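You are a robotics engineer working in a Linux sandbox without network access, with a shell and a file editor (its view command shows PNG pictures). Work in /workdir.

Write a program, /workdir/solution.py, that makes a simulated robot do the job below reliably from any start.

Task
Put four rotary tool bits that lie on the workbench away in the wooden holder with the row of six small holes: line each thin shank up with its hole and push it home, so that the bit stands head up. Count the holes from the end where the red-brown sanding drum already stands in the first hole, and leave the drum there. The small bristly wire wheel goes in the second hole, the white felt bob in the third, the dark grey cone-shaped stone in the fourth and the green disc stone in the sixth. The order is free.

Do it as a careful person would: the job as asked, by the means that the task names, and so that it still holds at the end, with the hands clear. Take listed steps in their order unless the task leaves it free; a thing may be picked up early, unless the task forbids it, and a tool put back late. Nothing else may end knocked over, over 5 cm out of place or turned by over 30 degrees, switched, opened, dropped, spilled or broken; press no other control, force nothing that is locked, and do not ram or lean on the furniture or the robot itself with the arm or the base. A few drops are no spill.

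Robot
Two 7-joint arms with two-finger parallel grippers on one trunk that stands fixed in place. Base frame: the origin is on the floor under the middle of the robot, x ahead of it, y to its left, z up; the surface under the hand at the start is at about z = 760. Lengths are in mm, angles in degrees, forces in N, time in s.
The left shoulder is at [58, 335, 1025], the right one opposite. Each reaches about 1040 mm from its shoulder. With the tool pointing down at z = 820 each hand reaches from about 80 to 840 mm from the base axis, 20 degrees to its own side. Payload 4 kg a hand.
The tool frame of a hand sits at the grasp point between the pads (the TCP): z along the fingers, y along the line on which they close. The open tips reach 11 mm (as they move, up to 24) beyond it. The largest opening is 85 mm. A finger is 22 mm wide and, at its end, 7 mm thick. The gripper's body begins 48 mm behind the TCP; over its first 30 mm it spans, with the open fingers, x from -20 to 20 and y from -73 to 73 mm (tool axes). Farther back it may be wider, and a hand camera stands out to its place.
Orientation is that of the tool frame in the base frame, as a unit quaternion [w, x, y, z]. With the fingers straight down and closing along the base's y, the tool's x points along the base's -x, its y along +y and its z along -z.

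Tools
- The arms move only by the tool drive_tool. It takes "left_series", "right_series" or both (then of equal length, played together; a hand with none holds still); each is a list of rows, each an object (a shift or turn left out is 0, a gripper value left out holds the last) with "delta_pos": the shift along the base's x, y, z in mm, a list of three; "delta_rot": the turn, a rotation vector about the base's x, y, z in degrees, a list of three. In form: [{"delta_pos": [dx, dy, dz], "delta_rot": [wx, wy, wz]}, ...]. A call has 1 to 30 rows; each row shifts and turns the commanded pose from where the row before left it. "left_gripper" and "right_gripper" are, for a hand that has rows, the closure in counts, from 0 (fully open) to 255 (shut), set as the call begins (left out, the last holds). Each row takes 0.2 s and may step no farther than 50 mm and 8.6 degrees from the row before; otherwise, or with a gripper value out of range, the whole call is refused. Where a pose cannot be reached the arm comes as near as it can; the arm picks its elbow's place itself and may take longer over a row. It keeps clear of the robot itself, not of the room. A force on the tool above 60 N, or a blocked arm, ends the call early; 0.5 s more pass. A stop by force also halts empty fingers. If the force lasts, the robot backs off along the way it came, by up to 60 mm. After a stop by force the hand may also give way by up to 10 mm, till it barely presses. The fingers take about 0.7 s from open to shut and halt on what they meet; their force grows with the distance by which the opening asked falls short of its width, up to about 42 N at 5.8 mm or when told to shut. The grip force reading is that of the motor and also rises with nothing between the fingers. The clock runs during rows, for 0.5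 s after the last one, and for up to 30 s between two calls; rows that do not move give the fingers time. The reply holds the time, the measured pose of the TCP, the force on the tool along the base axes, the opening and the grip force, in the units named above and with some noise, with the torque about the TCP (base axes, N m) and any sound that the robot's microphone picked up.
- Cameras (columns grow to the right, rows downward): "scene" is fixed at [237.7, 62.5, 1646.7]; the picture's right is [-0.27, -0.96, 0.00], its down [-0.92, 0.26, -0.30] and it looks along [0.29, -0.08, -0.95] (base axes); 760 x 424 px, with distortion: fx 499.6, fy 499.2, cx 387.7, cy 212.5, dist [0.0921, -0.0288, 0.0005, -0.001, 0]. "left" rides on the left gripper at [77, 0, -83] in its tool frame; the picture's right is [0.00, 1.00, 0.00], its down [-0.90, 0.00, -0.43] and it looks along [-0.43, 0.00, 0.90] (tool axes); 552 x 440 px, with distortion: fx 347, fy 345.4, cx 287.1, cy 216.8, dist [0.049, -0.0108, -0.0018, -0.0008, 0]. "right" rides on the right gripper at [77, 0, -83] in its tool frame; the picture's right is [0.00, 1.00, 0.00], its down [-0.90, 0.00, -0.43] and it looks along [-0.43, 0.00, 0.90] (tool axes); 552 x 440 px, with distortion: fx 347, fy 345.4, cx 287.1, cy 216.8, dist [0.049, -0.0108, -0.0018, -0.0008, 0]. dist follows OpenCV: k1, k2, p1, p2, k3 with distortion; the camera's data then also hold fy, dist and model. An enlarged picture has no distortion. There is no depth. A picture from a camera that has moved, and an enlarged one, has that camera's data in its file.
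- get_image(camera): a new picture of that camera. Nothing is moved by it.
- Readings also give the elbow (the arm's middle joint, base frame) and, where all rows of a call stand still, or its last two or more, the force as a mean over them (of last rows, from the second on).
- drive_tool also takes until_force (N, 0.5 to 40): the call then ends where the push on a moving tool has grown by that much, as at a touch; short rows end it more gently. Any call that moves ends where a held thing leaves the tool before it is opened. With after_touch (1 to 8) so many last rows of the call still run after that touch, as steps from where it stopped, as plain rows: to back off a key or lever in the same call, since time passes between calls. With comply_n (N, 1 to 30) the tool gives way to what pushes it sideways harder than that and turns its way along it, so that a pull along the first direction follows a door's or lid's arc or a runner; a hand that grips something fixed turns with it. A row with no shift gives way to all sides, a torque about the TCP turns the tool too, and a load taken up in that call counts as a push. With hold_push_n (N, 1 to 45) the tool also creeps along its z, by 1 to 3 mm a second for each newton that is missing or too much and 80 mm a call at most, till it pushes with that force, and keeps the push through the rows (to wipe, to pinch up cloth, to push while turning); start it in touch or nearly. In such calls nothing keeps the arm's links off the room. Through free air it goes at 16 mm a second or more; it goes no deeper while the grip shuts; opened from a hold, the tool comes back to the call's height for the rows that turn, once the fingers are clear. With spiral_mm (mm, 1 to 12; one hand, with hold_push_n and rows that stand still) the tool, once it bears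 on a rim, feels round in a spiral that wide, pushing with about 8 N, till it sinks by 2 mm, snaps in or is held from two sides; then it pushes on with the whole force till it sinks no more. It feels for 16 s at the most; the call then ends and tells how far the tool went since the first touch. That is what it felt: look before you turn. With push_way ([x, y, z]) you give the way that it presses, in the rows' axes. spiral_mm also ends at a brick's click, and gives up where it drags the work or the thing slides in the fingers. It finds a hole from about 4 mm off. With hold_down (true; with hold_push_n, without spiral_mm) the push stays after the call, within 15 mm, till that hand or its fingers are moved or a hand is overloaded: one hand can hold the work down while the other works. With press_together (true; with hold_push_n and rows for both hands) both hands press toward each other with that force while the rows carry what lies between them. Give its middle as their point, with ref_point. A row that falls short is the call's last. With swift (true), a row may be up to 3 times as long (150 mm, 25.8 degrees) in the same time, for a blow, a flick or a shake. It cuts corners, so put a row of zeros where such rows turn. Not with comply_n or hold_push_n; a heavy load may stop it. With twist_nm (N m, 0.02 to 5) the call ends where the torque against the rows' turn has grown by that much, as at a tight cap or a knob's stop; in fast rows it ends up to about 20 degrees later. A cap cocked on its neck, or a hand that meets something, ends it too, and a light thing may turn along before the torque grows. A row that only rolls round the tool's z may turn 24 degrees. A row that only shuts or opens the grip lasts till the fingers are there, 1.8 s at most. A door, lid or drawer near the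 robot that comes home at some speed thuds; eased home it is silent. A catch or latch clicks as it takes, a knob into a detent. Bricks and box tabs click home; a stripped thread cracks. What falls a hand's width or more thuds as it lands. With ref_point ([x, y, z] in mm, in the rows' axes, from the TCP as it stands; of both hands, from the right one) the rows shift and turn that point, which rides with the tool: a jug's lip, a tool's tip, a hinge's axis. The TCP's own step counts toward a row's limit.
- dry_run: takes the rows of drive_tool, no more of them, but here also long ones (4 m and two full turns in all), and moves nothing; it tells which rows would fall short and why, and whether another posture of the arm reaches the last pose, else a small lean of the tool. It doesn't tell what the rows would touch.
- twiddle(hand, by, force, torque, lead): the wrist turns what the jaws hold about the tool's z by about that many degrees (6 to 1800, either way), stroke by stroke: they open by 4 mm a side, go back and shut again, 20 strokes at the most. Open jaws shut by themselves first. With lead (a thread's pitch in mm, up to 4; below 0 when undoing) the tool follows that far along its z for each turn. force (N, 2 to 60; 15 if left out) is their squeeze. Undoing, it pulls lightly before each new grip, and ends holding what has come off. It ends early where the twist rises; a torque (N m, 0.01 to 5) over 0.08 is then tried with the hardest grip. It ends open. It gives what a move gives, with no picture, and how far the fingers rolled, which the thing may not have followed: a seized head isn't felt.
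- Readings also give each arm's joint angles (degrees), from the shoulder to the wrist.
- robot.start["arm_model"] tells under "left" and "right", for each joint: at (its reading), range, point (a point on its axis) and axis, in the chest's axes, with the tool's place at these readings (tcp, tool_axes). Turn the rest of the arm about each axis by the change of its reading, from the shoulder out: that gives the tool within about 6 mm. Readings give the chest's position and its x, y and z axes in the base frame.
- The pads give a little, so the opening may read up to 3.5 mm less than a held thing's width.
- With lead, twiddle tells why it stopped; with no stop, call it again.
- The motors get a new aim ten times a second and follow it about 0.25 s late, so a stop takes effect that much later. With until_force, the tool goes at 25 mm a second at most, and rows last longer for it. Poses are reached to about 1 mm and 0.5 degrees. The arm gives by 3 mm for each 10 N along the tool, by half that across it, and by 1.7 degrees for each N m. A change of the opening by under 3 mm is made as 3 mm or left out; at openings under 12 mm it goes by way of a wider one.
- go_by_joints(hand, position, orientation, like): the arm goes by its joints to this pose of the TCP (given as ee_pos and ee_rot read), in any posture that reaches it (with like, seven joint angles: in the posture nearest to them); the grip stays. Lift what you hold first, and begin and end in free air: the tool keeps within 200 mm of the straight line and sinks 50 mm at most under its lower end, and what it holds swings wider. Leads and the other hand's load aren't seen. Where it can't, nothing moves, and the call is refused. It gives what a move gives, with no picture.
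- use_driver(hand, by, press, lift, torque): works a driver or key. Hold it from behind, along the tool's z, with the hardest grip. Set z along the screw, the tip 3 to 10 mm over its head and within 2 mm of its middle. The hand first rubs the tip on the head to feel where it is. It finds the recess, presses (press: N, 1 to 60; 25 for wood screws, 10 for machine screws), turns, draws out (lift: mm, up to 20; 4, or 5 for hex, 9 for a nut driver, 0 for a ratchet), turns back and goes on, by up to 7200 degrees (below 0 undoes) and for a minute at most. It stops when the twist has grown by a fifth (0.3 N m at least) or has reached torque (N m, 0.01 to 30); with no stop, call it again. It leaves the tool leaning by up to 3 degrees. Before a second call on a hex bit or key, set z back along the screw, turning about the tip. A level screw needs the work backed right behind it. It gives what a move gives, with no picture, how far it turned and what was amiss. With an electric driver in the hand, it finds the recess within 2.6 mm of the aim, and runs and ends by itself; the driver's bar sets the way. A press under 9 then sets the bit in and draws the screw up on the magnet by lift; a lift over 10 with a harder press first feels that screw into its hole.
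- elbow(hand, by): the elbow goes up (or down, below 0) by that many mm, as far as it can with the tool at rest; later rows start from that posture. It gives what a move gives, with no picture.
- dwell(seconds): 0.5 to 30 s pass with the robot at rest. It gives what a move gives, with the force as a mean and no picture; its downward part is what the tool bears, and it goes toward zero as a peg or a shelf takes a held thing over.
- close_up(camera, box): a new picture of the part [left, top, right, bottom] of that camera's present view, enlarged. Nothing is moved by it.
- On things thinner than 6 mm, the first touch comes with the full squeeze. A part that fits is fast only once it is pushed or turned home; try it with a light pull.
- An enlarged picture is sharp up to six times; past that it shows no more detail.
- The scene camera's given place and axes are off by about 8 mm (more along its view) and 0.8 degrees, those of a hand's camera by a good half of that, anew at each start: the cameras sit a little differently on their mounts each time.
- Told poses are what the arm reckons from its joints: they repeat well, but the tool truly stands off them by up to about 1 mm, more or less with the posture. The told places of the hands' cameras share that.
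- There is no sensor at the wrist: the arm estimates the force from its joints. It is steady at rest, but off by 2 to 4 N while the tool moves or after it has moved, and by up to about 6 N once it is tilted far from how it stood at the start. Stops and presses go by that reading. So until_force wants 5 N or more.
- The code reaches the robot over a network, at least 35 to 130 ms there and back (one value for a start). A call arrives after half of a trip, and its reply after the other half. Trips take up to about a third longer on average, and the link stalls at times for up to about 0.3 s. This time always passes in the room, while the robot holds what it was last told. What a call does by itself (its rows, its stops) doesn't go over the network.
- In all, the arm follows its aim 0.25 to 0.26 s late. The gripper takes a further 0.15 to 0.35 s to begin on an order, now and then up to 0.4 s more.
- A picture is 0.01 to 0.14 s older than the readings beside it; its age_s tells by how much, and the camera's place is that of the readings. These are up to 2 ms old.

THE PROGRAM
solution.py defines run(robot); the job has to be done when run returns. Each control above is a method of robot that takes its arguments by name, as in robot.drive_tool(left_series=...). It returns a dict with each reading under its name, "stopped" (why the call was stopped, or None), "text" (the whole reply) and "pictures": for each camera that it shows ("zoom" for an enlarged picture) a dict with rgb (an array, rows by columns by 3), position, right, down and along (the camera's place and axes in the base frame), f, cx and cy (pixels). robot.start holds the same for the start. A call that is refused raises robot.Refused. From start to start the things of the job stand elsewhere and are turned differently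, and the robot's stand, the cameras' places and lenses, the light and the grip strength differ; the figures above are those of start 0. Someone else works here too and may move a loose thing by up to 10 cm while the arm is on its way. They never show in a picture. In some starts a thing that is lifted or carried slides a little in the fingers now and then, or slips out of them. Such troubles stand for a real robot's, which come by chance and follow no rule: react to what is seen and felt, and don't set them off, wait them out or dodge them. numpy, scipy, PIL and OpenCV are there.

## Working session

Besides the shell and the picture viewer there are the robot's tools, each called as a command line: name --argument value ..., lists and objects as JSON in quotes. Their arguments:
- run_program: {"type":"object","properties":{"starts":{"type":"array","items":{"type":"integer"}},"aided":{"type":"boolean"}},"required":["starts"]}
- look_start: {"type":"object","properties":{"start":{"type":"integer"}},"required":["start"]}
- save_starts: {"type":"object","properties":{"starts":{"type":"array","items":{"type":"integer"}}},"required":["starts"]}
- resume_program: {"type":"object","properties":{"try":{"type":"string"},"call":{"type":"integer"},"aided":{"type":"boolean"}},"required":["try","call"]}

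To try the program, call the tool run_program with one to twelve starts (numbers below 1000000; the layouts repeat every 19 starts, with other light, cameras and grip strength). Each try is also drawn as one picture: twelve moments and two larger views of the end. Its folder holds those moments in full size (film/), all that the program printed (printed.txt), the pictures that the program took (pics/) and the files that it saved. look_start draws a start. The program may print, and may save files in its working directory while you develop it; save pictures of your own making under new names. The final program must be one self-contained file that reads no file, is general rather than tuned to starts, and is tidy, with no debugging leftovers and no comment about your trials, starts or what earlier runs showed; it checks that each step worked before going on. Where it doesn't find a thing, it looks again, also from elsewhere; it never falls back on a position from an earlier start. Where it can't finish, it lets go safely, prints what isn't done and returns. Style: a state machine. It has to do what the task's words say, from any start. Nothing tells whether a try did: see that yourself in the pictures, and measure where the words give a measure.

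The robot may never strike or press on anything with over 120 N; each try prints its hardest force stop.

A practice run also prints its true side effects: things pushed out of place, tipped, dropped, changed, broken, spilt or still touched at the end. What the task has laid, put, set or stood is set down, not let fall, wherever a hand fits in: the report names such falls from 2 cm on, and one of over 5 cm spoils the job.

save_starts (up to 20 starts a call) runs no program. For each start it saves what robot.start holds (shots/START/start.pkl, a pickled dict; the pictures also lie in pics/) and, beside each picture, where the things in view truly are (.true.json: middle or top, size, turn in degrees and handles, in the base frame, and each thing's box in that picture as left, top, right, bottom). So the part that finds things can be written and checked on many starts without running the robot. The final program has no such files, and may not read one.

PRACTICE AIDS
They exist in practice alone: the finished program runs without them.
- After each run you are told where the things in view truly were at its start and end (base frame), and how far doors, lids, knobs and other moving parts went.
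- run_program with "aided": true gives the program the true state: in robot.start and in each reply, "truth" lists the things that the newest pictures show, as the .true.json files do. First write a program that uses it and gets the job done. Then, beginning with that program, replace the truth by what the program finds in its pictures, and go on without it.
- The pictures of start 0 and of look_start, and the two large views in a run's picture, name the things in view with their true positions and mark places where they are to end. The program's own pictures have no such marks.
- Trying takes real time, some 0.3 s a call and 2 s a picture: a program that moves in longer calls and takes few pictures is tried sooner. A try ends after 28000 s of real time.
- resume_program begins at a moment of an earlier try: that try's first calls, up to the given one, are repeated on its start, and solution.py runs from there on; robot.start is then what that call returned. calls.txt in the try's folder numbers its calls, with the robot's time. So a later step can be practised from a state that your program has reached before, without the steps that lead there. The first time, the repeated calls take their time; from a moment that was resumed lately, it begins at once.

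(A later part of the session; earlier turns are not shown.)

View /workdir/my/scenes0.png

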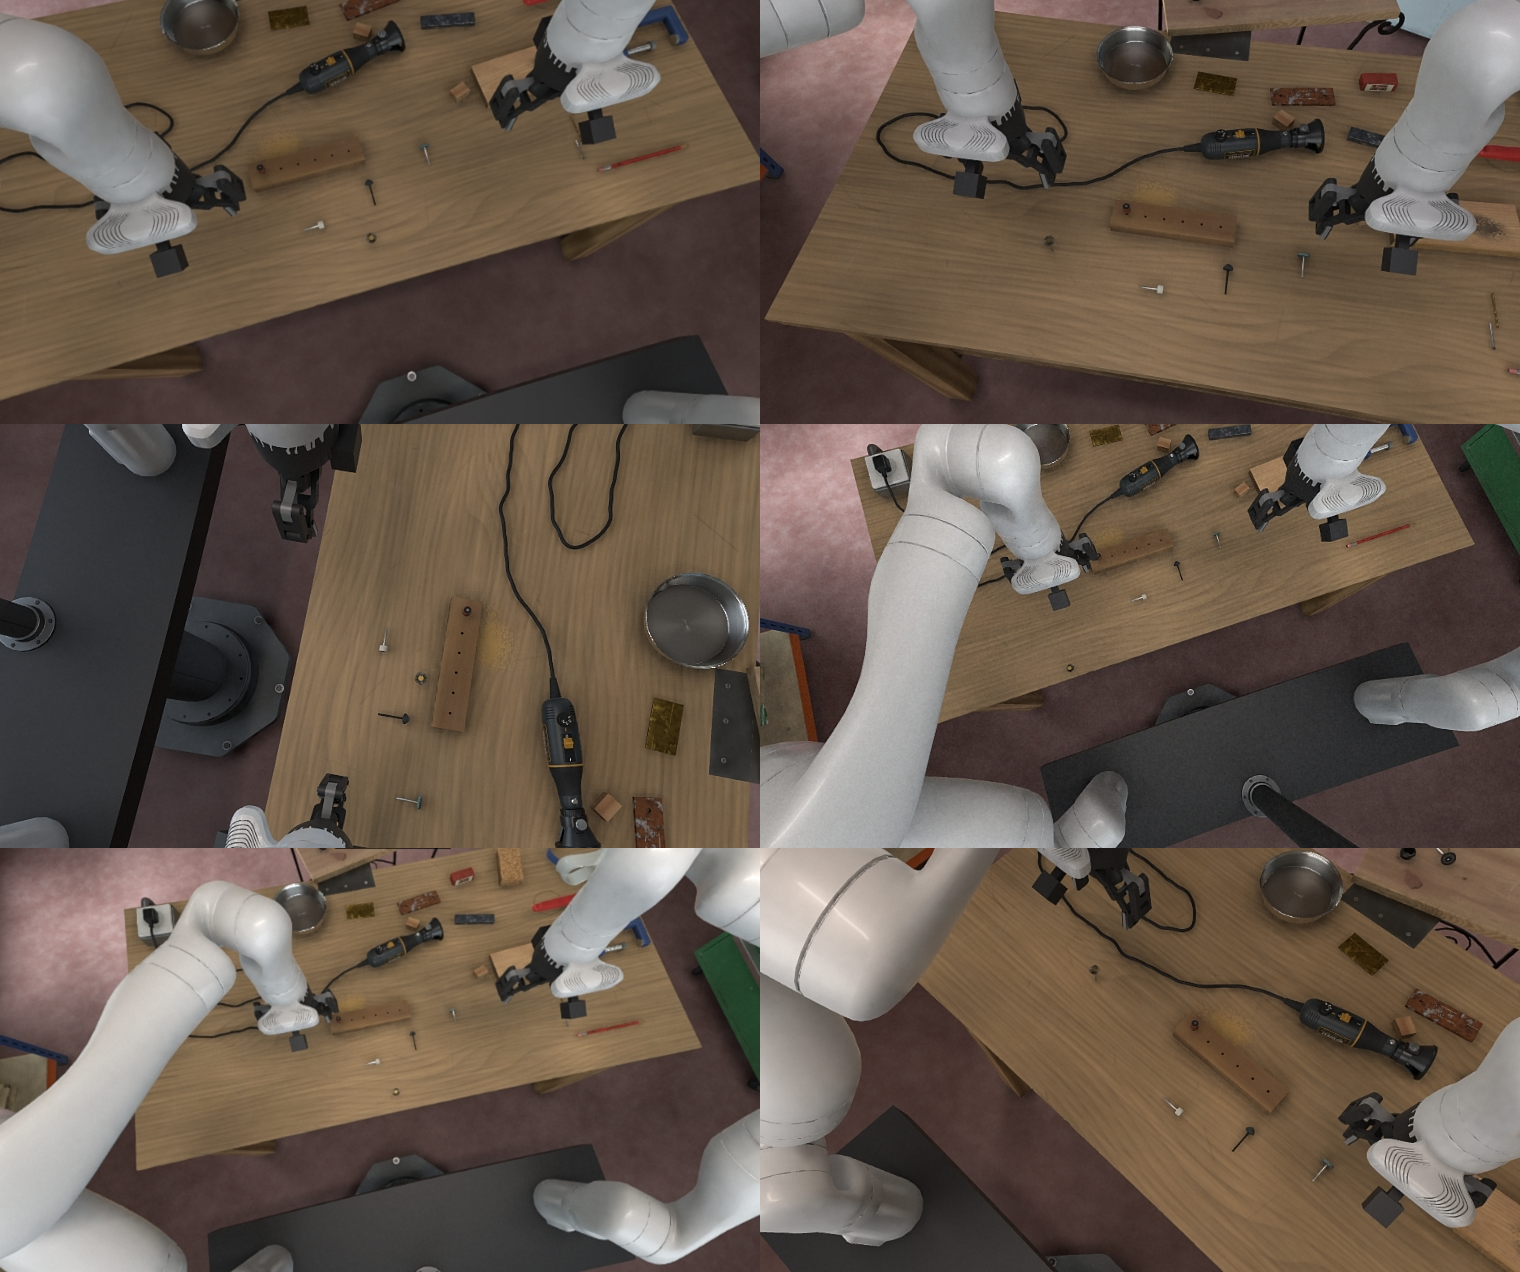

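View /workdir/my/scenes1.png

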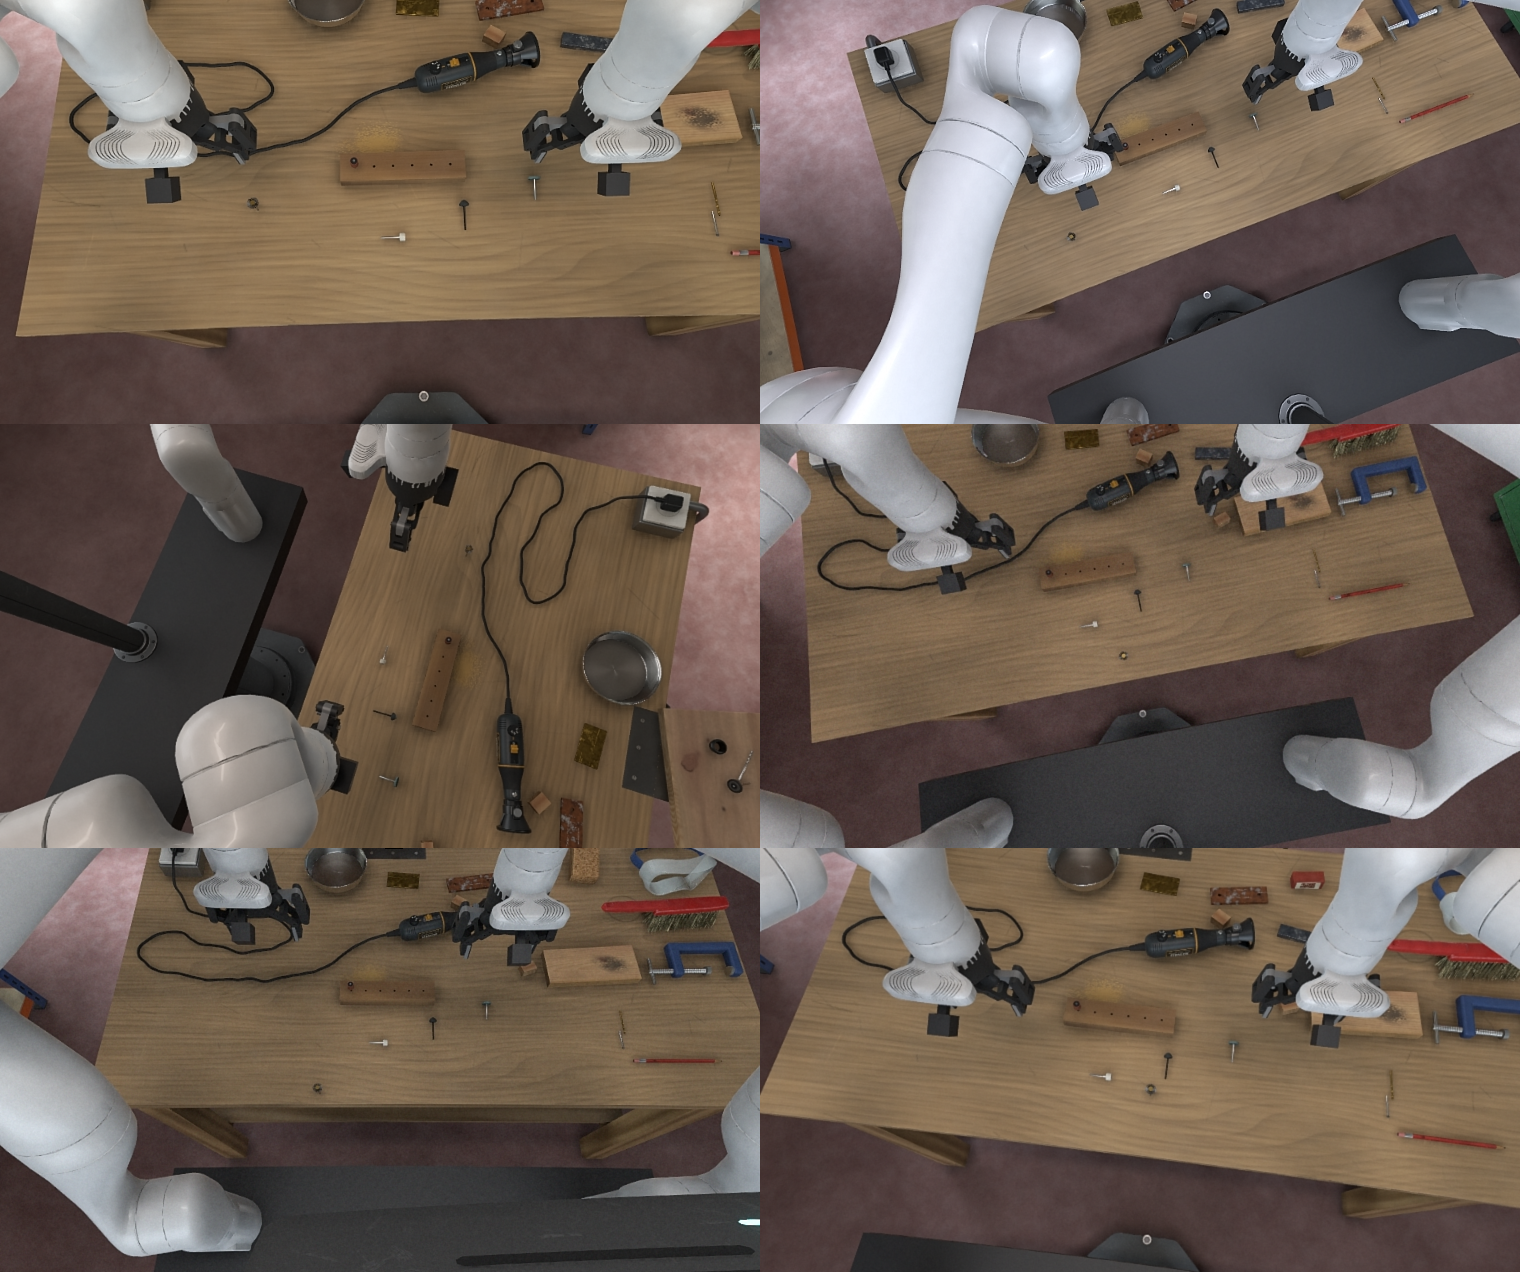

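View /workdir/my/scenes2.png

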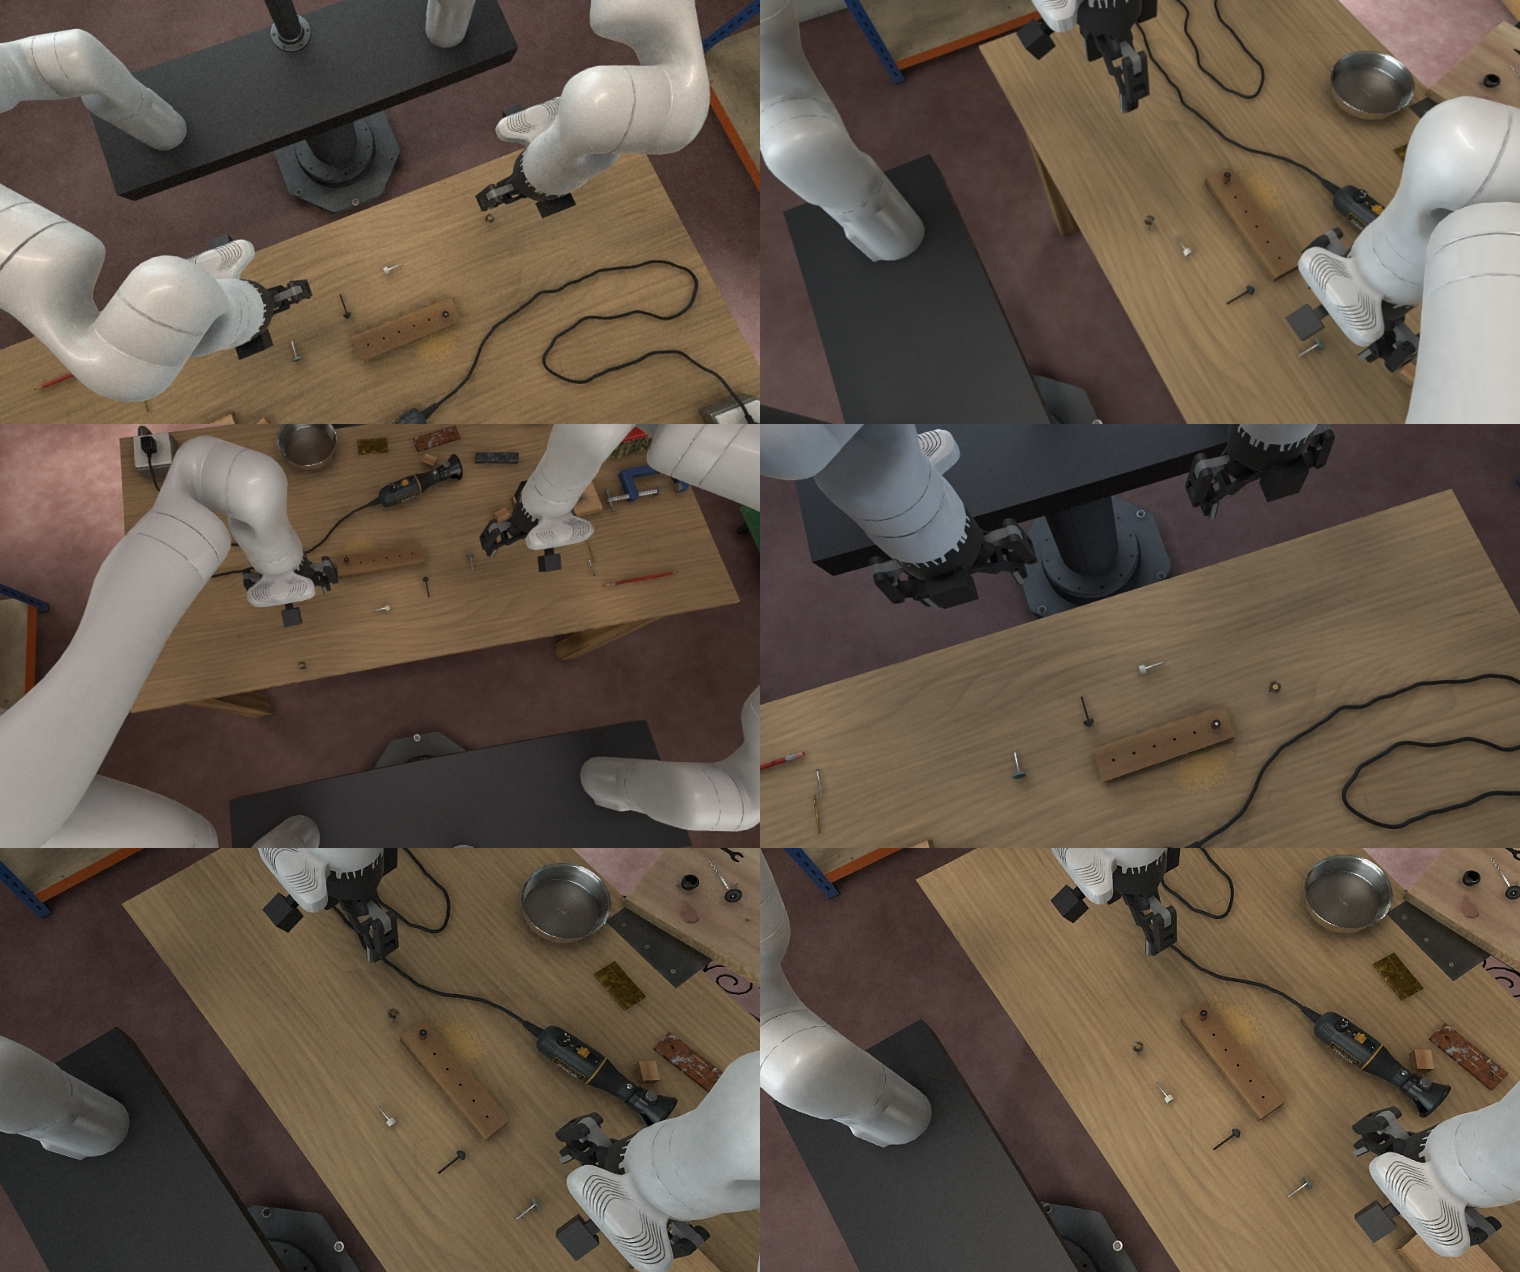

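```bash
cd /workdir; mkdir -p dev; cat > solution.py <<'E'
import numpy as np, pickle, time
from scipy.spatial.transform import Rotation as Rot
def Rq(q): return Rot.from_quat([q[1],q[2],q[3],q[0]]).as_matrix()
def run(robot):
    st=robot.start
    print([k for k in st])
    print([m for m in dir(robot) if not m.startswith('_')])
    T={t['name']:t for t in st['truth']}
    cur=dict(st)
    def move(h,p,R,**kw):
        p0=np.array(cur[h+'_ee_pos']);R0=Rq(cur[h+'_ee_rot'])
        d=np.array(p)-p0; w=Rot.from_matrix(R@R0.T).as_rotvec(degrees=True)
        n=int(max(1,np.ceil(max(np.linalg.norm(d)/30,np.linalg.norm(w)/8))))
        rows=[dict(delta_pos=list(d/n),delta_rot=list(w/n))]*n
        t=time.time()
        r=robot.drive_tool(**{h+'_series':rows},**kw)
        cur.update(r)
        print('move',h,np.round(p,1),'->',r[h+'_ee_pos'],r[h+'_ee_rot'],r['stopped'],list(r.get('pictures',{})),r['time'],time.time()-t)
        return r
    D=np.diag([-1.,1,-1])
    pics={}
    def zoom(name,h,P,half):
        r=robot.get_image(camera=h)
        c=r['pictures'][h]
        v=np.array(P)-c['position']
        u=c['cx']+c['f']*(v@c['right'])/(v@c['along']);w=c['cy']+c['f']*(v@c['down'])/(v@c['along'])
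        z=robot.close_up(camera=h,box=[int(u-half),int(w-half),int(u+half),int(w+half)])
        print(name,[int(u-half),int(w-half),int(u+half),int(w+half)],z['text'],{k:(v if k!='rgb' else v.shape) for k,v in z['pictures']['zoom'].items()},z['time'])
        pics[name]=(c,z['pictures']['zoom'])
    first=True
    for n,h in [('wire brush wheel','left'),('felt polishing bob','left'),('sanding drum','left'),('bit holder fourth hole','left'),('cone grinding stone','left'),('disc grinding stone','left')]:
        P=np.array(T[n].get('centre',T[n].get('top')))
        if n.startswith('disc'): move('right',[450,-400,1050],D)
        r=move(h,[P[0]-10,P[1],850],D)
        if first: print(r['text']); first=False
        zoom(n,h,P,75)
    r=move('left',[500,0,900],D,left_gripper=255)
    print(r['text'])
    zoom('tips','left',np.array(r['left_ee_pos'])+[0,0,-20],75)
    pickle.dump(pics,open('pics.pkl','wb'))
E
```

```text
(no output)
```

run_program --starts '[0]' --aided true

```text
start 0: the program crashed; ended at 3 s after 3 calls; force stops 0; side effects: none; picture: runs/002_start0/film.png
truly, at the start (base frame, mm): wire brush wheel middle [463.0, 25.0, 779.0], turned -126.0 degrees; bit holder second hole top [640.0, 148.0, 765.0], turned -90.0 degrees; felt polishing bob middle [520.0, 120.0, 766.0], turned 0.0 degrees; bit holder third hole top [640.0, 116.0, 765.0], turned -90.0 degrees; cone grinding stone middle [555.0, 0.0, 765.0], turned -90.0 degrees; bit holder fourth hole top [640.0, 84.0, 765.0], turned -90.0 degrees; disc grinding stone middle [598.0, -120.0, 766.0], turned -90.0 degrees; bit holder sixth hole top [640.0, 20.0, 765.0], turned -90.0 degrees; sanding drum middle [640.0, 180.0, 786.0], turned -90.0 degrees; bit holder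 middle [640.0, 100.0, 771.0], turned -90.0 degrees; engraving burr middle [529.0, -400.0, 762.0], turned -90.0 degrees; wood scrap middle [705.0, -220.0, 769.0], turned -70.0 degrees; drill bit middle [571.0, -410.0, 761.0], turned -90.0 degrees; pine offcut middle [710.0, -360.0, 769.0], turned -87.0 degrees; pencil middle [480.0, -500.0, 764.0], turned -90.0 degrees; depth guide thumb screw middle [839.0, -102.0, 819.0], turned to 0.0 degrees (shut 0.0, open 180.0)
truly, at the end (base frame, mm): wire brush wheel middle [463.0, 25.0, 779.0], turned -126.0 degrees; felt polishing bob middle [520.0, 120.0, 766.0], turned 0.0 degrees; bit holder third hole top [640.0, 116.0, 765.0], turned -90.0 degrees; cone grinding stone middle [555.0, 0.0, 765.0], turned -90.0 degrees; bit holder fourth hole top [640.0, 84.0, 765.0], turned -90.0 degrees; disc grinding stone middle [598.0, -120.0, 766.0], turned -90.0 degrees; bit holder sixth hole top [640.0, 20.0, 765.0], turned -90.0 degrees; bit holder middle [640.0, 100.0, 771.0], turned -90.0 degrees; engraving burr middle [529.0, -400.0, 762.0], turned -90.0 degrees; wood scrap middle [705.0, -220.0, 769.0], turned -70.0 degrees; rotary tool speed dial middle [804.0, 39.0, 816.0], turned to 120.0 degrees (shut 0.0, open 180.0); drill bit middle [571.0, -410.0, 761.0], turned -90.0 degrees; rotary tool power switch middle [812.0, 6.0, 815.0], slid to 0.0 (shut 0.0, open 13.0); rotary tool middle [813.0, 3.0, 786.0], turned -166.0 degrees; pine offcut middle [710.0, -360.0, 769.0], turned -87.0 degrees; shaft lock button middle [832.0, -74.0, 806.0], slid to -0.0 (shut 0.0, open 3.0)
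truly, parts that move: depth guide thumb screw turns from 0 (shut) to 180 (open) degrees: 0 at the start, 0 to 0 on the way, 0 at the end; rotary tool speed dial turns from 0 (shut) to 180 (open) degrees: 120 at the start, 120 to 120 on the way, 120 at the end; rotary tool power switch slides from 0 (shut) to 13 (open) mm: 0 at the start, 0 to 0 on the way, 0 at the end; shaft lock button slides from 0 (shut) to 3 (open) mm: -0 at the start, -0 to -0 on the way, -0 at the end
['stopped', 'text', 'time', 'left_ee_pos', 'left_ee_rot', 'left_contact_force', 'left_ft_torque', 'left_finger_gap', 'left_finger_force', 'left_joint angles', 'left_elbow', 'right_ee_pos', 'right_ee_rot', 'right_contact_force', 'right_ft_torque', 'right_finger_gap', 'right_finger_force', 'right_joint angles', 'right_elbow', 'chest position', 'chest axes', 'truth', 'pictures', 'arm_model']
['Refused', 'start']
move left [453.  25. 850.] -> [453.0, 25.1, 849.8] [0.0, 0.0, 1.0, 0.001] None [] 2.6 0.8797543048858643
time: 2.6
left_ee_pos: [453.0, 25.1, 849.8]
left_ee_rot: [0.0, 0.0, 1.0, 0.001]
left_contact_force: [-0.2, -0.8, 0.8]
left_ft_torque: [0.32, -0.02, 0.01]
left_finger_gap: 85.3
left_finger_force: 0.1
left_joint angles: [14.6, 44.0, -39.2, 91.2, 31.9, 56.5, 116.1]
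left_elbow: [342.1, 264.0, 1330.1]
right_ee_pos: [497.1, -220.3, 1053.8]
right_ee_rot: [0.001, 0.001, 1.0, 0.0]
right_contact_force: [0.4, 0.3, -0.1]
right_ft_torque: [-0.02, 0.03, 0.02]
right_finger_gap: 85.3
right_finger_force: 0.0
right_joint angles: [-21.4, 30.3, -59.6, 79.6, 26.0, 84.4, 142.9]
right_elbow: [250.0, -414.1, 1391.1]
left joints allow a turn about the tool's z of: [80.0, -360.0]
chest position: [-0.1, 0.0, 1024.9]
chest axes: [[1.0, 0.0, 0.0], [0.0, 1.0, 0.0], [0.0, 0.0, 1.0]]
Traceback (most recent call last):
  File "solution.py", line 36, in run
    zoom(n,h,P,75)
    ~~~~^^^^^^^^^^
  File "solution.py", line 28, in zoom
    print(name,[int(u-half),int(w-half),int(u+half),int(w+half)],z['text'],{k:(v if k!='rgb' else v.shape) for k,v in z['pictures']['zoom'].items()},z['time'])
                                                                                                                                                     ~^^^^^^^^
KeyError: 'time'
```

```bash
cd /workdir; sed -i "s/,z\['time'\])/)/" solution.py; ls runs/*
```

```text
calls.txt
film
film.png
pics
printed.txt
solution.py
```

run_program --starts '[0]' --aided true

```text
start 0: the program ran to its end; ended at 15 s after 22 calls; force stops 0; side effects: none; picture: runs/003_start0/film.png
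truly, at the start (base frame, mm): wire brush wheel middle [463.0, 25.0, 779.0], turned -126.0 degrees; bit holder second hole top [640.0, 148.0, 765.0], turned -90.0 degrees; felt polishing bob middle [520.0, 120.0, 766.0], turned 0.0 degrees; bit holder third hole top [640.0, 116.0, 765.0], turned -90.0 degrees; cone grinding stone middle [555.0, 0.0, 765.0], turned -90.0 degrees; bit holder fourth hole top [640.0, 84.0, 765.0], turned -90.0 degrees; disc grinding stone middle [598.0, -120.0, 766.0], turned -90.0 degrees; bit holder sixth hole top [640.0, 20.0, 765.0], turned -90.0 degrees; sanding drum middle [640.0, 180.0, 786.0], turned -90.0 degrees; bit holder middle [640.0, 100.0, 771.0], turned -90.0 degrees; engraving burr middle [529.0, -400.0, 762.0], turned -90.0 degrees; wood scrap middle [705.0, -220.0, 769.0], turned -70.0 degrees; drill bit middle [571.0, -410.0, 761.0], turned -90.0 degrees; pine offcut middle [710.0, -360.0, 769.0], turned -87.0 degrees; pencil middle [480.0, -500.0, 764.0], turned -90.0 degrees; depth guide thumb screw middle [839.0, -102.0, 819.0], turned to 0.0 degrees (shut 0.0, open 180.0)
truly, at the end (base frame, mm): wire brush wheel middle [463.0, 25.0, 779.0], turned -126.0 degrees; bit holder second hole top [640.0, 148.0, 765.0], turned -90.0 degrees; felt polishing bob middle [520.0, 120.0, 766.0], turned 0.0 degrees; bit holder third hole top [640.0, 116.0, 765.0], turned -90.0 degrees; cone grinding stone middle [555.0, 0.0, 765.0], turned -90.0 degrees; bit holder fourth hole top [640.0, 84.0, 765.0], turned -90.0 degrees; disc grinding stone middle [598.0, -120.0, 766.0], turned -90.0 degrees; bit holder middle [640.0, 100.0, 771.0], turned -90.0 degrees; sanding drum middle [640.0, 180.0, 786.0], turned -90.0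 degrees; engraving burr middle [529.0, -400.0, 762.0], turned -90.0 degrees; pencil middle [480.0, -500.0, 764.0], turned -90.0 degrees; drill bit middle [571.0, -410.0, 761.0], turned -90.0 degrees; rotary tool speed dial middle [804.0, 39.0, 816.0], turned to 120.0 degrees (shut 0.0, open 180.0); wood scrap middle [705.0, -220.0, 769.0], turned -70.0 degrees; rotary tool middle [813.0, 3.0, 786.0], turned -166.0 degrees; depth guide thumb screw middle [839.0, -102.0, 819.0], turned to 0.0 degrees (shut 0.0, open 180.0)
truly, parts that move: depth guide thumb screw turns from 0 (shut) to 180 (open) degrees: 0 at the start, 0 to 0 on the way, 0 at the end; rotary tool speed dial turns from 0 (shut) to 180 (open) degrees: 120 at the start, 120 to 120 on the way, 120 at the end; rotary tool power switch slides from 0 (shut) to 13 (open) mm: 0 at the start, 0 to 0 on the way, 0 at the end; shaft lock button slides from 0 (shut) to 3 (open) mm: -0 at the start, -0 to -0 on the way, -0 at the end; depth guide bell slides from 0 (shut) to 12 (open) mm: -0 at the start, -0 to -0 on the way, -0 at the end
  83.3, 933.6]), 'right': array([-6.0e-04,  1.0e+00,  2.6e-03]), 'down': array([ 9.021e-01, -5.000e-04,  4.316e-01]), 'along': array([ 0.4316,  0.0027, -0.9021]), 'f': 1021.8, 'cx': 279.0, 'cy': 191.1, 'age_s': 0.041, 'rgb': (443, 552, 3)}
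move left [545.   0. 850.] -> [544.8, -0.2, 850.4] [0.002, 0.0, 1.0, 0.001] None [] 8.8 0.46268272399902344
cone grinding stone [212, 151, 362, 301] 2.94 times; it has an f, cx and cy of its own {'position': array([ 4.679e+02, -9.000e-01,  9.337e+02]), 'right': array([-0.    ,  1.    ,  0.0024]), 'down': array([ 0.9014, -0.001 ,  0.4331]), 'along': array([ 0.4331,  0.0021, -0.9014]), 'f': 1021.8, 'cx': 276.1, 'cy': 194.0, 'age_s': 0.022, 'rgb': (443, 552, 3)}
move right [ 450 -400 1050] -> [450.0, -400.5, 1050.7] [0.002, 0.001, 1.0, 0.002] None [] 10.9 0.6754376888275146
move left [ 588. -120.  850.] -> [588.6, -120.7, 850.0] [-0.001, 0.0, 1.0, 0.001] None [] 12.5 0.7260582447052002
disc grinding stone [212, 153, 362, 303] 2.94 times; it has an f, cx and cy of its own {'position': array([ 511.6, -120.7,  932.5]), 'right': array([3.0e-04, 1.0e+00, 3.3e-03]), 'down': array([ 0.9029, -0.0017,  0.4299]), 'along': array([ 0.4299,  0.0028, -0.9029]), 'f': 1021.8, 'cx': 276.1, 'cy': 188.2, 'age_s': 0.025, 'rgb': (443, 552, 3)}
move left [500   0 900] -> [499.7, 0.5, 900.2] [0.003, 0.0, 1.0, 0.0] None [] 14.5 0.7595512866973877
time: 14.5
left_ee_pos: [499.7, 0.5, 900.2]
left_ee_rot: [0.003, 0.0, 1.0, 0.0]
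left_contact_force: [1.3, -0.7, 1.2]
left_ft_torque: [0.1, 0.2, 0.13]
left_finger_gap: 0.0
left_finger_force: 33.6
left_joint angles: [16.5, 45.6, -39.4, 76.1, 29.4, 68.3, 122.0]
left_elbow: [347.0, 252.1, 1322.0]
right_ee_pos: [450.2, -400.1, 1050.6]
right_ee_rot: [0.001, 0.001, 1.0, 0.0]
right_contact_force: [-0.2, 1.5, 0.7]
right_ft_torque: [-0.27, -0.12, 0.01]
right_finger_gap: 85.3
right_finger_force: 0.1
right_joint angles: [-55.9, 25.0, -67.4, 89.9, 23.3, 80.6, 166.6]
right_elbow: [148.9, -478.1, 1408.9]
left joints allow a turn about the tool's z of: [70.0, -360.0]
chest position: [-0.1, 0.0, 1024.9]
chest axes: [[1.0, 0.0001, -0.0001], [-0.0001, 1.0, 0.0], [0.0001, 0.0, 1.0]]
tips [210, 211, 360, 361] 2.96 times; it has an f, cx and cy of its own {'position': array([4.221e+02, 7.000e-01, 9.828e+02]), 'right': array([-5.0e-04,  1.0e+00,  2.7e-03]), 'down': array([ 9.002e-01, -7.000e-04,  4.353e-01]), 'along': array([ 0.4353,  0.0026, -0.9002]), 'f': 1025.7, 'cx': 281.9, 'cy': 17.2, 'age_s': 0.04, 'rgb': (443, 552, 3)}
```

```bash
cd /workdir; ls runs/003_start0 runs/003_start0/pics; cat runs/003_start0/calls.txt | head -30; cat > dev/mont.py <<'E'
import sys
from PIL import Image
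# usage: mont.py out cols scale files...
out,cols,sc=sys.argv[1],int(sys.argv[2]),float(sys.argv[3])
ims=[Image.open(f).convert('RGB') for f in sys.argv[4:]]
ims=[i.resize((int(i.width*sc),int(i.height*sc)),Image.LANCZOS) for i in ims]
w=max(i.width for i in ims);h=max(i.height for i in ims)
rows=(len(ims)+cols-1)//cols
M=Image.new('RGB',(w*cols,h*rows))
for k,i in enumerate(ims): M.paste(i,((k%cols)*w,(k//cols)*h))
M.save(out)
E
python3 dev/mont.py my/a.png 3 1 runs/003_start0/pics/*zoom*.png
```

```text
runs/003_start0:
calls.txt
film
film.png
pics
pics.pkl
printed.txt
solution.py

runs/003_start0/pics:
000_left.json
000_left.png
000_right.json
000_right.png
000_scene.json
000_scene.png
002_left.json
002_left.png
003_zoom.json
003_zoom.png
005_left.json
005_left.png
006_zoom.json
006_zoom.png
009_left.json
009_left.png
010_zoom.json
010_zoom.png
012_left.json
012_left.png
013_zoom.json
013_zoom.png
015_left.json
015_left.png
016_zoom.json
016_zoom.png
020_left.json
020_left.png
021_zoom.json
021_zoom.png
023_left.json
023_left.png
024_zoom.json
024_zoom.png
1 2.6 s drive_tool
2 2.6 s get_image
3 2.7 s close_up
4 4.1 s drive_tool
5 4.1 s get_image
6 4.2 s close_up
7 5.8 s drive_tool
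8 5.8 s get_image
9 5.9 s close_up
10 7.3 s drive_tool
11 7.3 s get_image
12 7.4 s close_up
13 8.8 s drive_tool
14 8.9 s get_image
15 8.9 s close_up
16 10.9 s drive_tool
17 12.5 s drive_tool
18 12.5 s get_image
19 12.6 s close_up
20 14.5 s drive_tool
21 14.5 s get_image
22 14.6 s close_up
```

View /workdir/my/a.png

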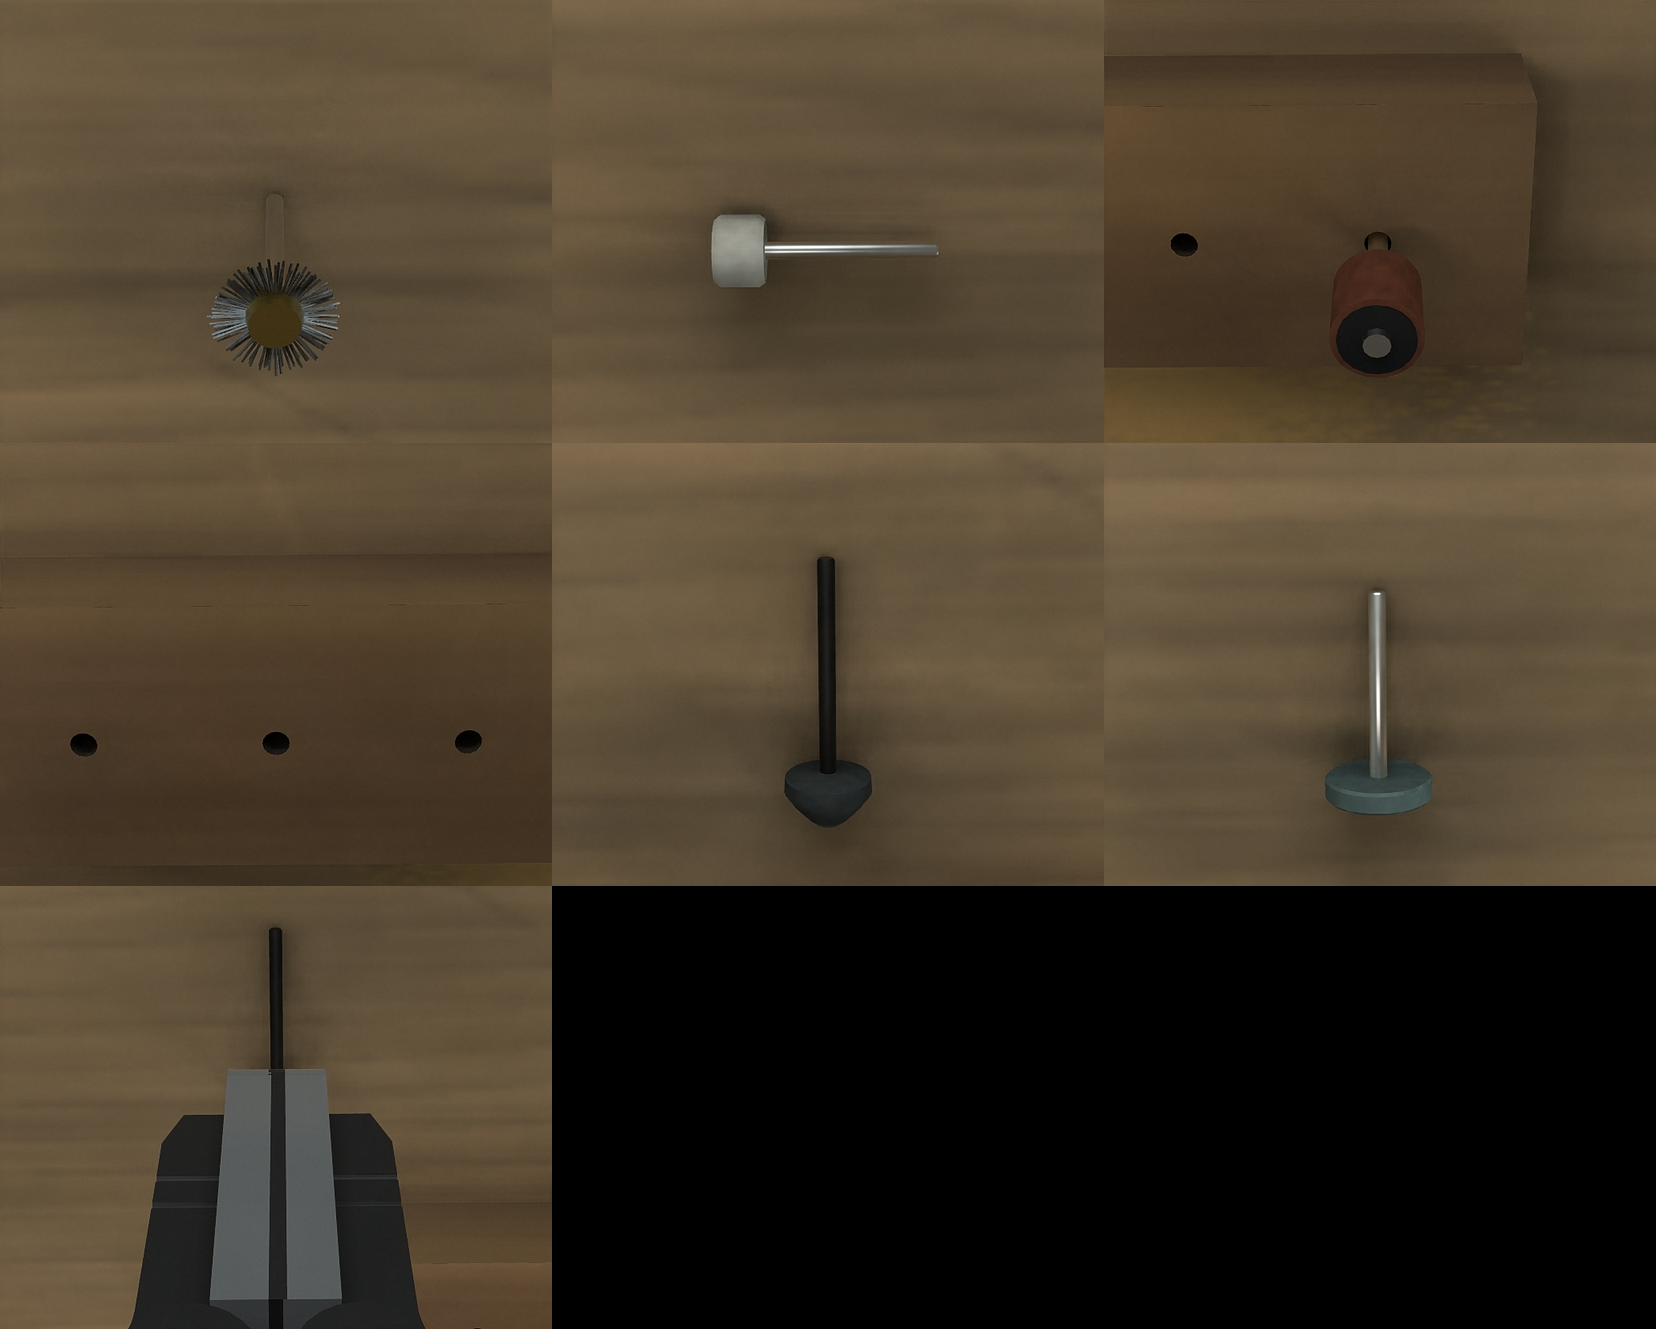

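View /workdir/runs/003_start0/film.png

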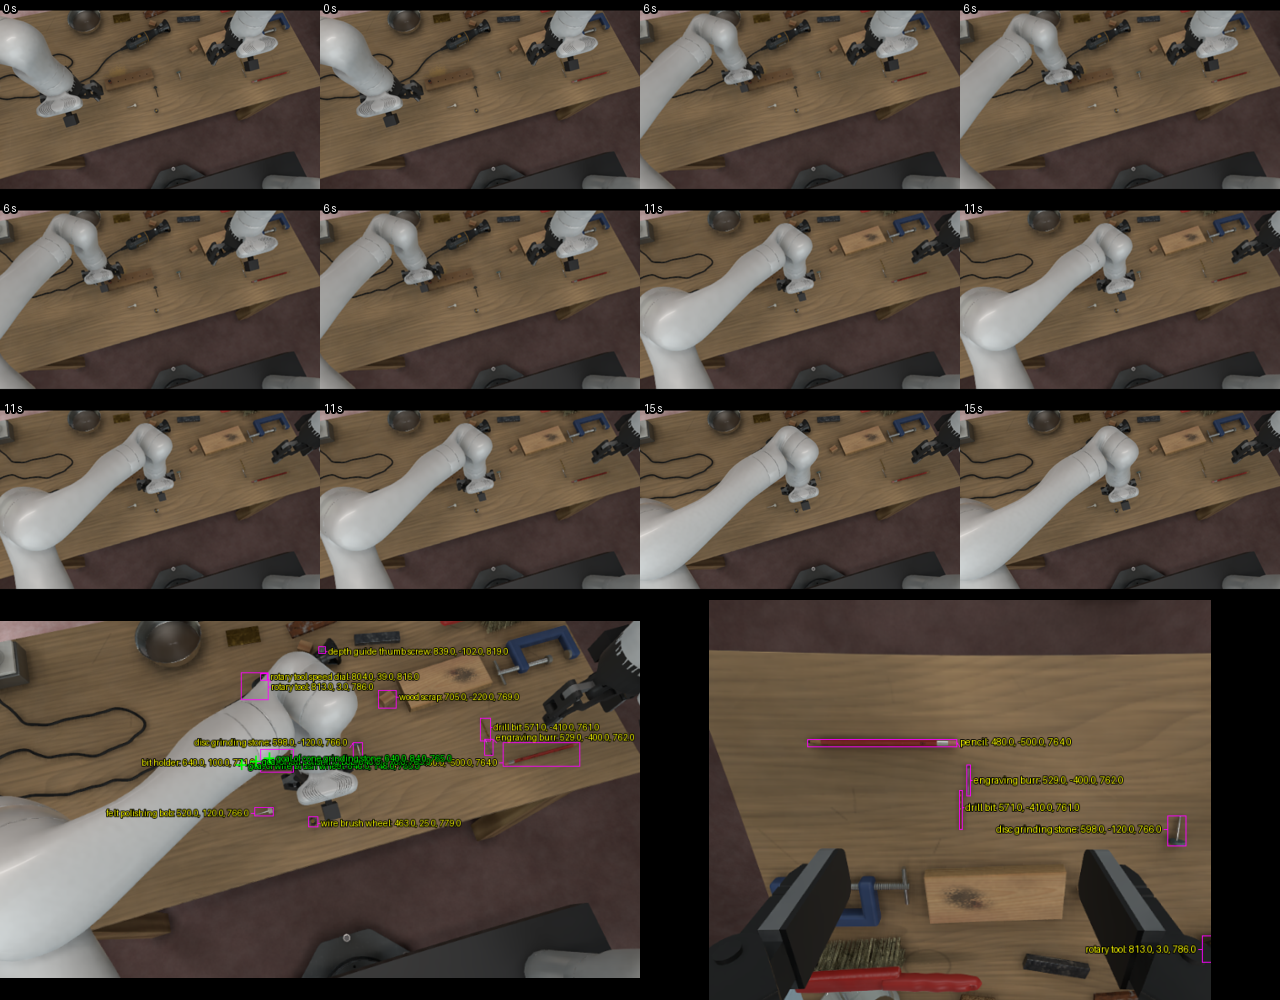

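```bash
cd /workdir; ls runs/003_start0/film; cat > /tmp/m.py <<'E'
import json,pickle,numpy as np
from PIL import Image
im=Image.new('RGB',(552*4,440*3))
for i,s in enumerate([1,4,5,10,13,15]):
    st=pickle.load(open(f'shots/{s}/start.pkl','rb'))
    P=st.get('pictures',st)
    for j,c in enumerate(['right','left']):
        k=2*i+j
        im.paste(Image.fromarray(P[c]['rgb']),((k%4)*552,(k//4)*440))
im.resize((1656,990)).save(f'my/a.png')
for s in range(19):
    st=pickle.load(open(f'shots/{s}/start.pkl','rb'))
    P=st.get('pictures',st)
    print(s,[(P[c]['rgb'].shape[:2],P[c]['f'],P[c]['cx'],P[c]['cy'],P[c].get('dist',None) is not None, P[c].get('model')) for c in ['left','right']], np.round(P['left']['position']-st['left_ee_pos'],1),P['left']['along'],P['left']['dist'])
E
python3 /tmp/m.py
```

```text
00_0s.png
01_0s.png
02_6s.png
03_6s.png
04_6s.png
05_6s.png
06_11s.png
07_11s.png
08_11s.png
09_11s.png
10_15s.png
11_15s.png
0 [((440, 552), 347.0, 287.1, 216.8, True, 'radial'), ((440, 552), 347.0, 287.1, 216.8, True, 'radial')] [-76.9   0.1  83.2] [ 0.4318  0.0015 -0.902 ] [ 0.049  -0.0108 -0.0018 -0.0008  0.    ]
1 [((440, 552), 347.0, 287.1, 216.8, True, 'radial'), ((440, 552), 347.0, 287.1, 216.8, True, 'radial')] [-76.6  -0.4  83.6] [ 0.4314  0.0017 -0.9021] [ 0.049  -0.0108 -0.0018 -0.0008  0.    ]
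2 [((440, 552), 347.0, 287.1, 216.8, True, 'radial'), ((440, 552), 347.0, 287.1, 216.8, True, 'radial')] [-76.6  -0.1  84. ] [ 0.4301  0.     -0.9028] [ 0.049  -0.0108 -0.0018 -0.0008  0.    ]
3 [((440, 552), 347.0, 287.1, 216.8, True, 'radial'), ((440, 552), 347.0, 287.1, 216.8, True, 'radial')] [-76.7  -0.2  83.3] [ 4.296e-01  7.000e-04 -9.030e-01] [ 0.049  -0.0108 -0.0018 -0.0008  0.    ]
4 [((440, 552), 347.0, 287.1, 216.8, True, 'radial'), ((440, 552), 347.0, 287.1, 216.8, True, 'radial')] [-76.8  -0.1  83.6] [ 0.4298 -0.0015 -0.903 ] [ 0.049  -0.0108 -0.0018 -0.0008  0.    ]
5 [((440, 552), 347.0, 287.1, 216.8, True, 'radial'), ((440, 552), 347.0, 287.1, 216.8, True, 'radial')] [-77.1   0.1  83.3] [ 4.314e-01 -6.000e-04 -9.022e-01] [ 0.049  -0.0108 -0.0018 -0.0008  0.    ]
6 [((440, 552), 347.0, 287.1, 216.8, True, 'radial'), ((440, 552), 347.0, 287.1, 216.8, True, 'radial')] [-77.1  -0.4  83.3] [ 0.43   -0.0013 -0.9028] [ 0.049  -0.0108 -0.0018 -0.0008  0.    ]
7 [((440, 552), 347.0, 287.1, 216.8, True, 'radial'), ((440, 552), 347.0, 287.1, 216.8, True, 'radial')] [-76.7   0.   83.7] [ 4.303e-01  1.000e-04 -9.027e-01] [ 0.049  -0.0108 -0.0018 -0.0008  0.    ]
8 [((440, 552), 347.0, 287.1, 216.8, True, 'radial'), ((440, 552), 347.0, 287.1, 216.8, True, 'radial')] [-77.   -0.5  83.5] [ 0.4319  0.0024 -0.9019] [ 0.049  -0.0108 -0.0018 -0.0008  0.    ]
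9 [((440, 552), 347.0, 287.1, 216.8, True, 'radial'), ((440, 552), 347.0, 287.1, 216.8, True, 'radial')] [-77.3  -0.4  83.6] [ 4.307e-01 -1.000e-04 -9.025e-01] [ 0.049  -0.0108 -0.0018 -0.0008  0.    ]
10 [((440, 552), 347.0, 287.1, 216.8, True, 'radial'), ((440, 552), 347.0, 287.1, 216.8, True, 'radial')] [-76.4   0.1  83.8] [ 4.291e-01  4.000e-04 -9.033e-01] [ 0.049  -0.0108 -0.0018 -0.0008  0.    ]
11 [((440, 552), 347.0, 287.1, 216.8, True, 'radial'), ((440, 552), 347.0, 287.1, 216.8, True, 'radial')] [-77.   -0.3  83.5] [ 4.304e-01 -2.000e-04 -9.027e-01] [ 0.049  -0.0108 -0.0018 -0.0008  0.    ]
12 [((440, 552), 347.0, 287.1, 216.8, True, 'radial'), ((440, 552), 347.0, 287.1, 216.8, True, 'radial')] [-76.8   0.1  83.4] [ 0.43   -0.001  -0.9029] [ 0.049  -0.0108 -0.0018 -0.0008  0.    ]
13 [((440, 552), 347.0, 287.1, 216.8, True, 'radial'), ((440, 552), 347.0, 287.1, 216.8, True, 'radial')] [-76.7   0.3  83.6] [ 0.4303 -0.0014 -0.9027] [ 0.049  -0.0108 -0.0018 -0.0008  0.    ]
14 [((440, 552), 347.0, 287.1, 216.8, True, 'radial'), ((440, 552), 347.0, 287.1, 216.8, True, 'radial')] [-77.1   0.3  83.4] [ 0.4303 -0.0014 -0.9027] [ 0.049  -0.0108 -0.0018 -0.0008  0.    ]
15 [((440, 552), 347.0, 287.1, 216.8, True, 'radial'), ((440, 552), 347.0, 287.1, 216.8, True, 'radial')] [-76.5   0.   83.4] [ 0.4302 -0.001  -0.9027] [ 0.049  -0.0108 -0.0018 -0.0008  0.    ]
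16 [((440, 552), 347.0, 287.1, 216.8, True, 'radial'), ((440, 552), 347.0, 287.1, 216.8, True, 'radial')] [-76.7  -0.3  83.6] [ 4.311e-01 -6.000e-04 -9.024e-01] [ 0.049  -0.0108 -0.0018 -0.0008  0.    ]
17 [((440, 552), 347.0, 287.1, 216.8, True, 'radial'), ((440, 552), 347.0, 287.1, 216.8, True, 'radial')] [-76.8  -0.1  83.5] [ 0.429  -0.0016 -0.9033] [ 0.049  -0.0108 -0.0018 -0.0008  0.    ]
18 [((440, 552), 347.0, 287.1, 216.8, True, 'radial'), ((440, 552), 347.0, 287.1, 216.8, True, 'radial')] [-76.5  -0.2  83.5] [ 4.300e-01  8.000e-04 -9.029e-01] [ 0.049  -0.0108 -0.0018 -0.0008  0.    ]
```

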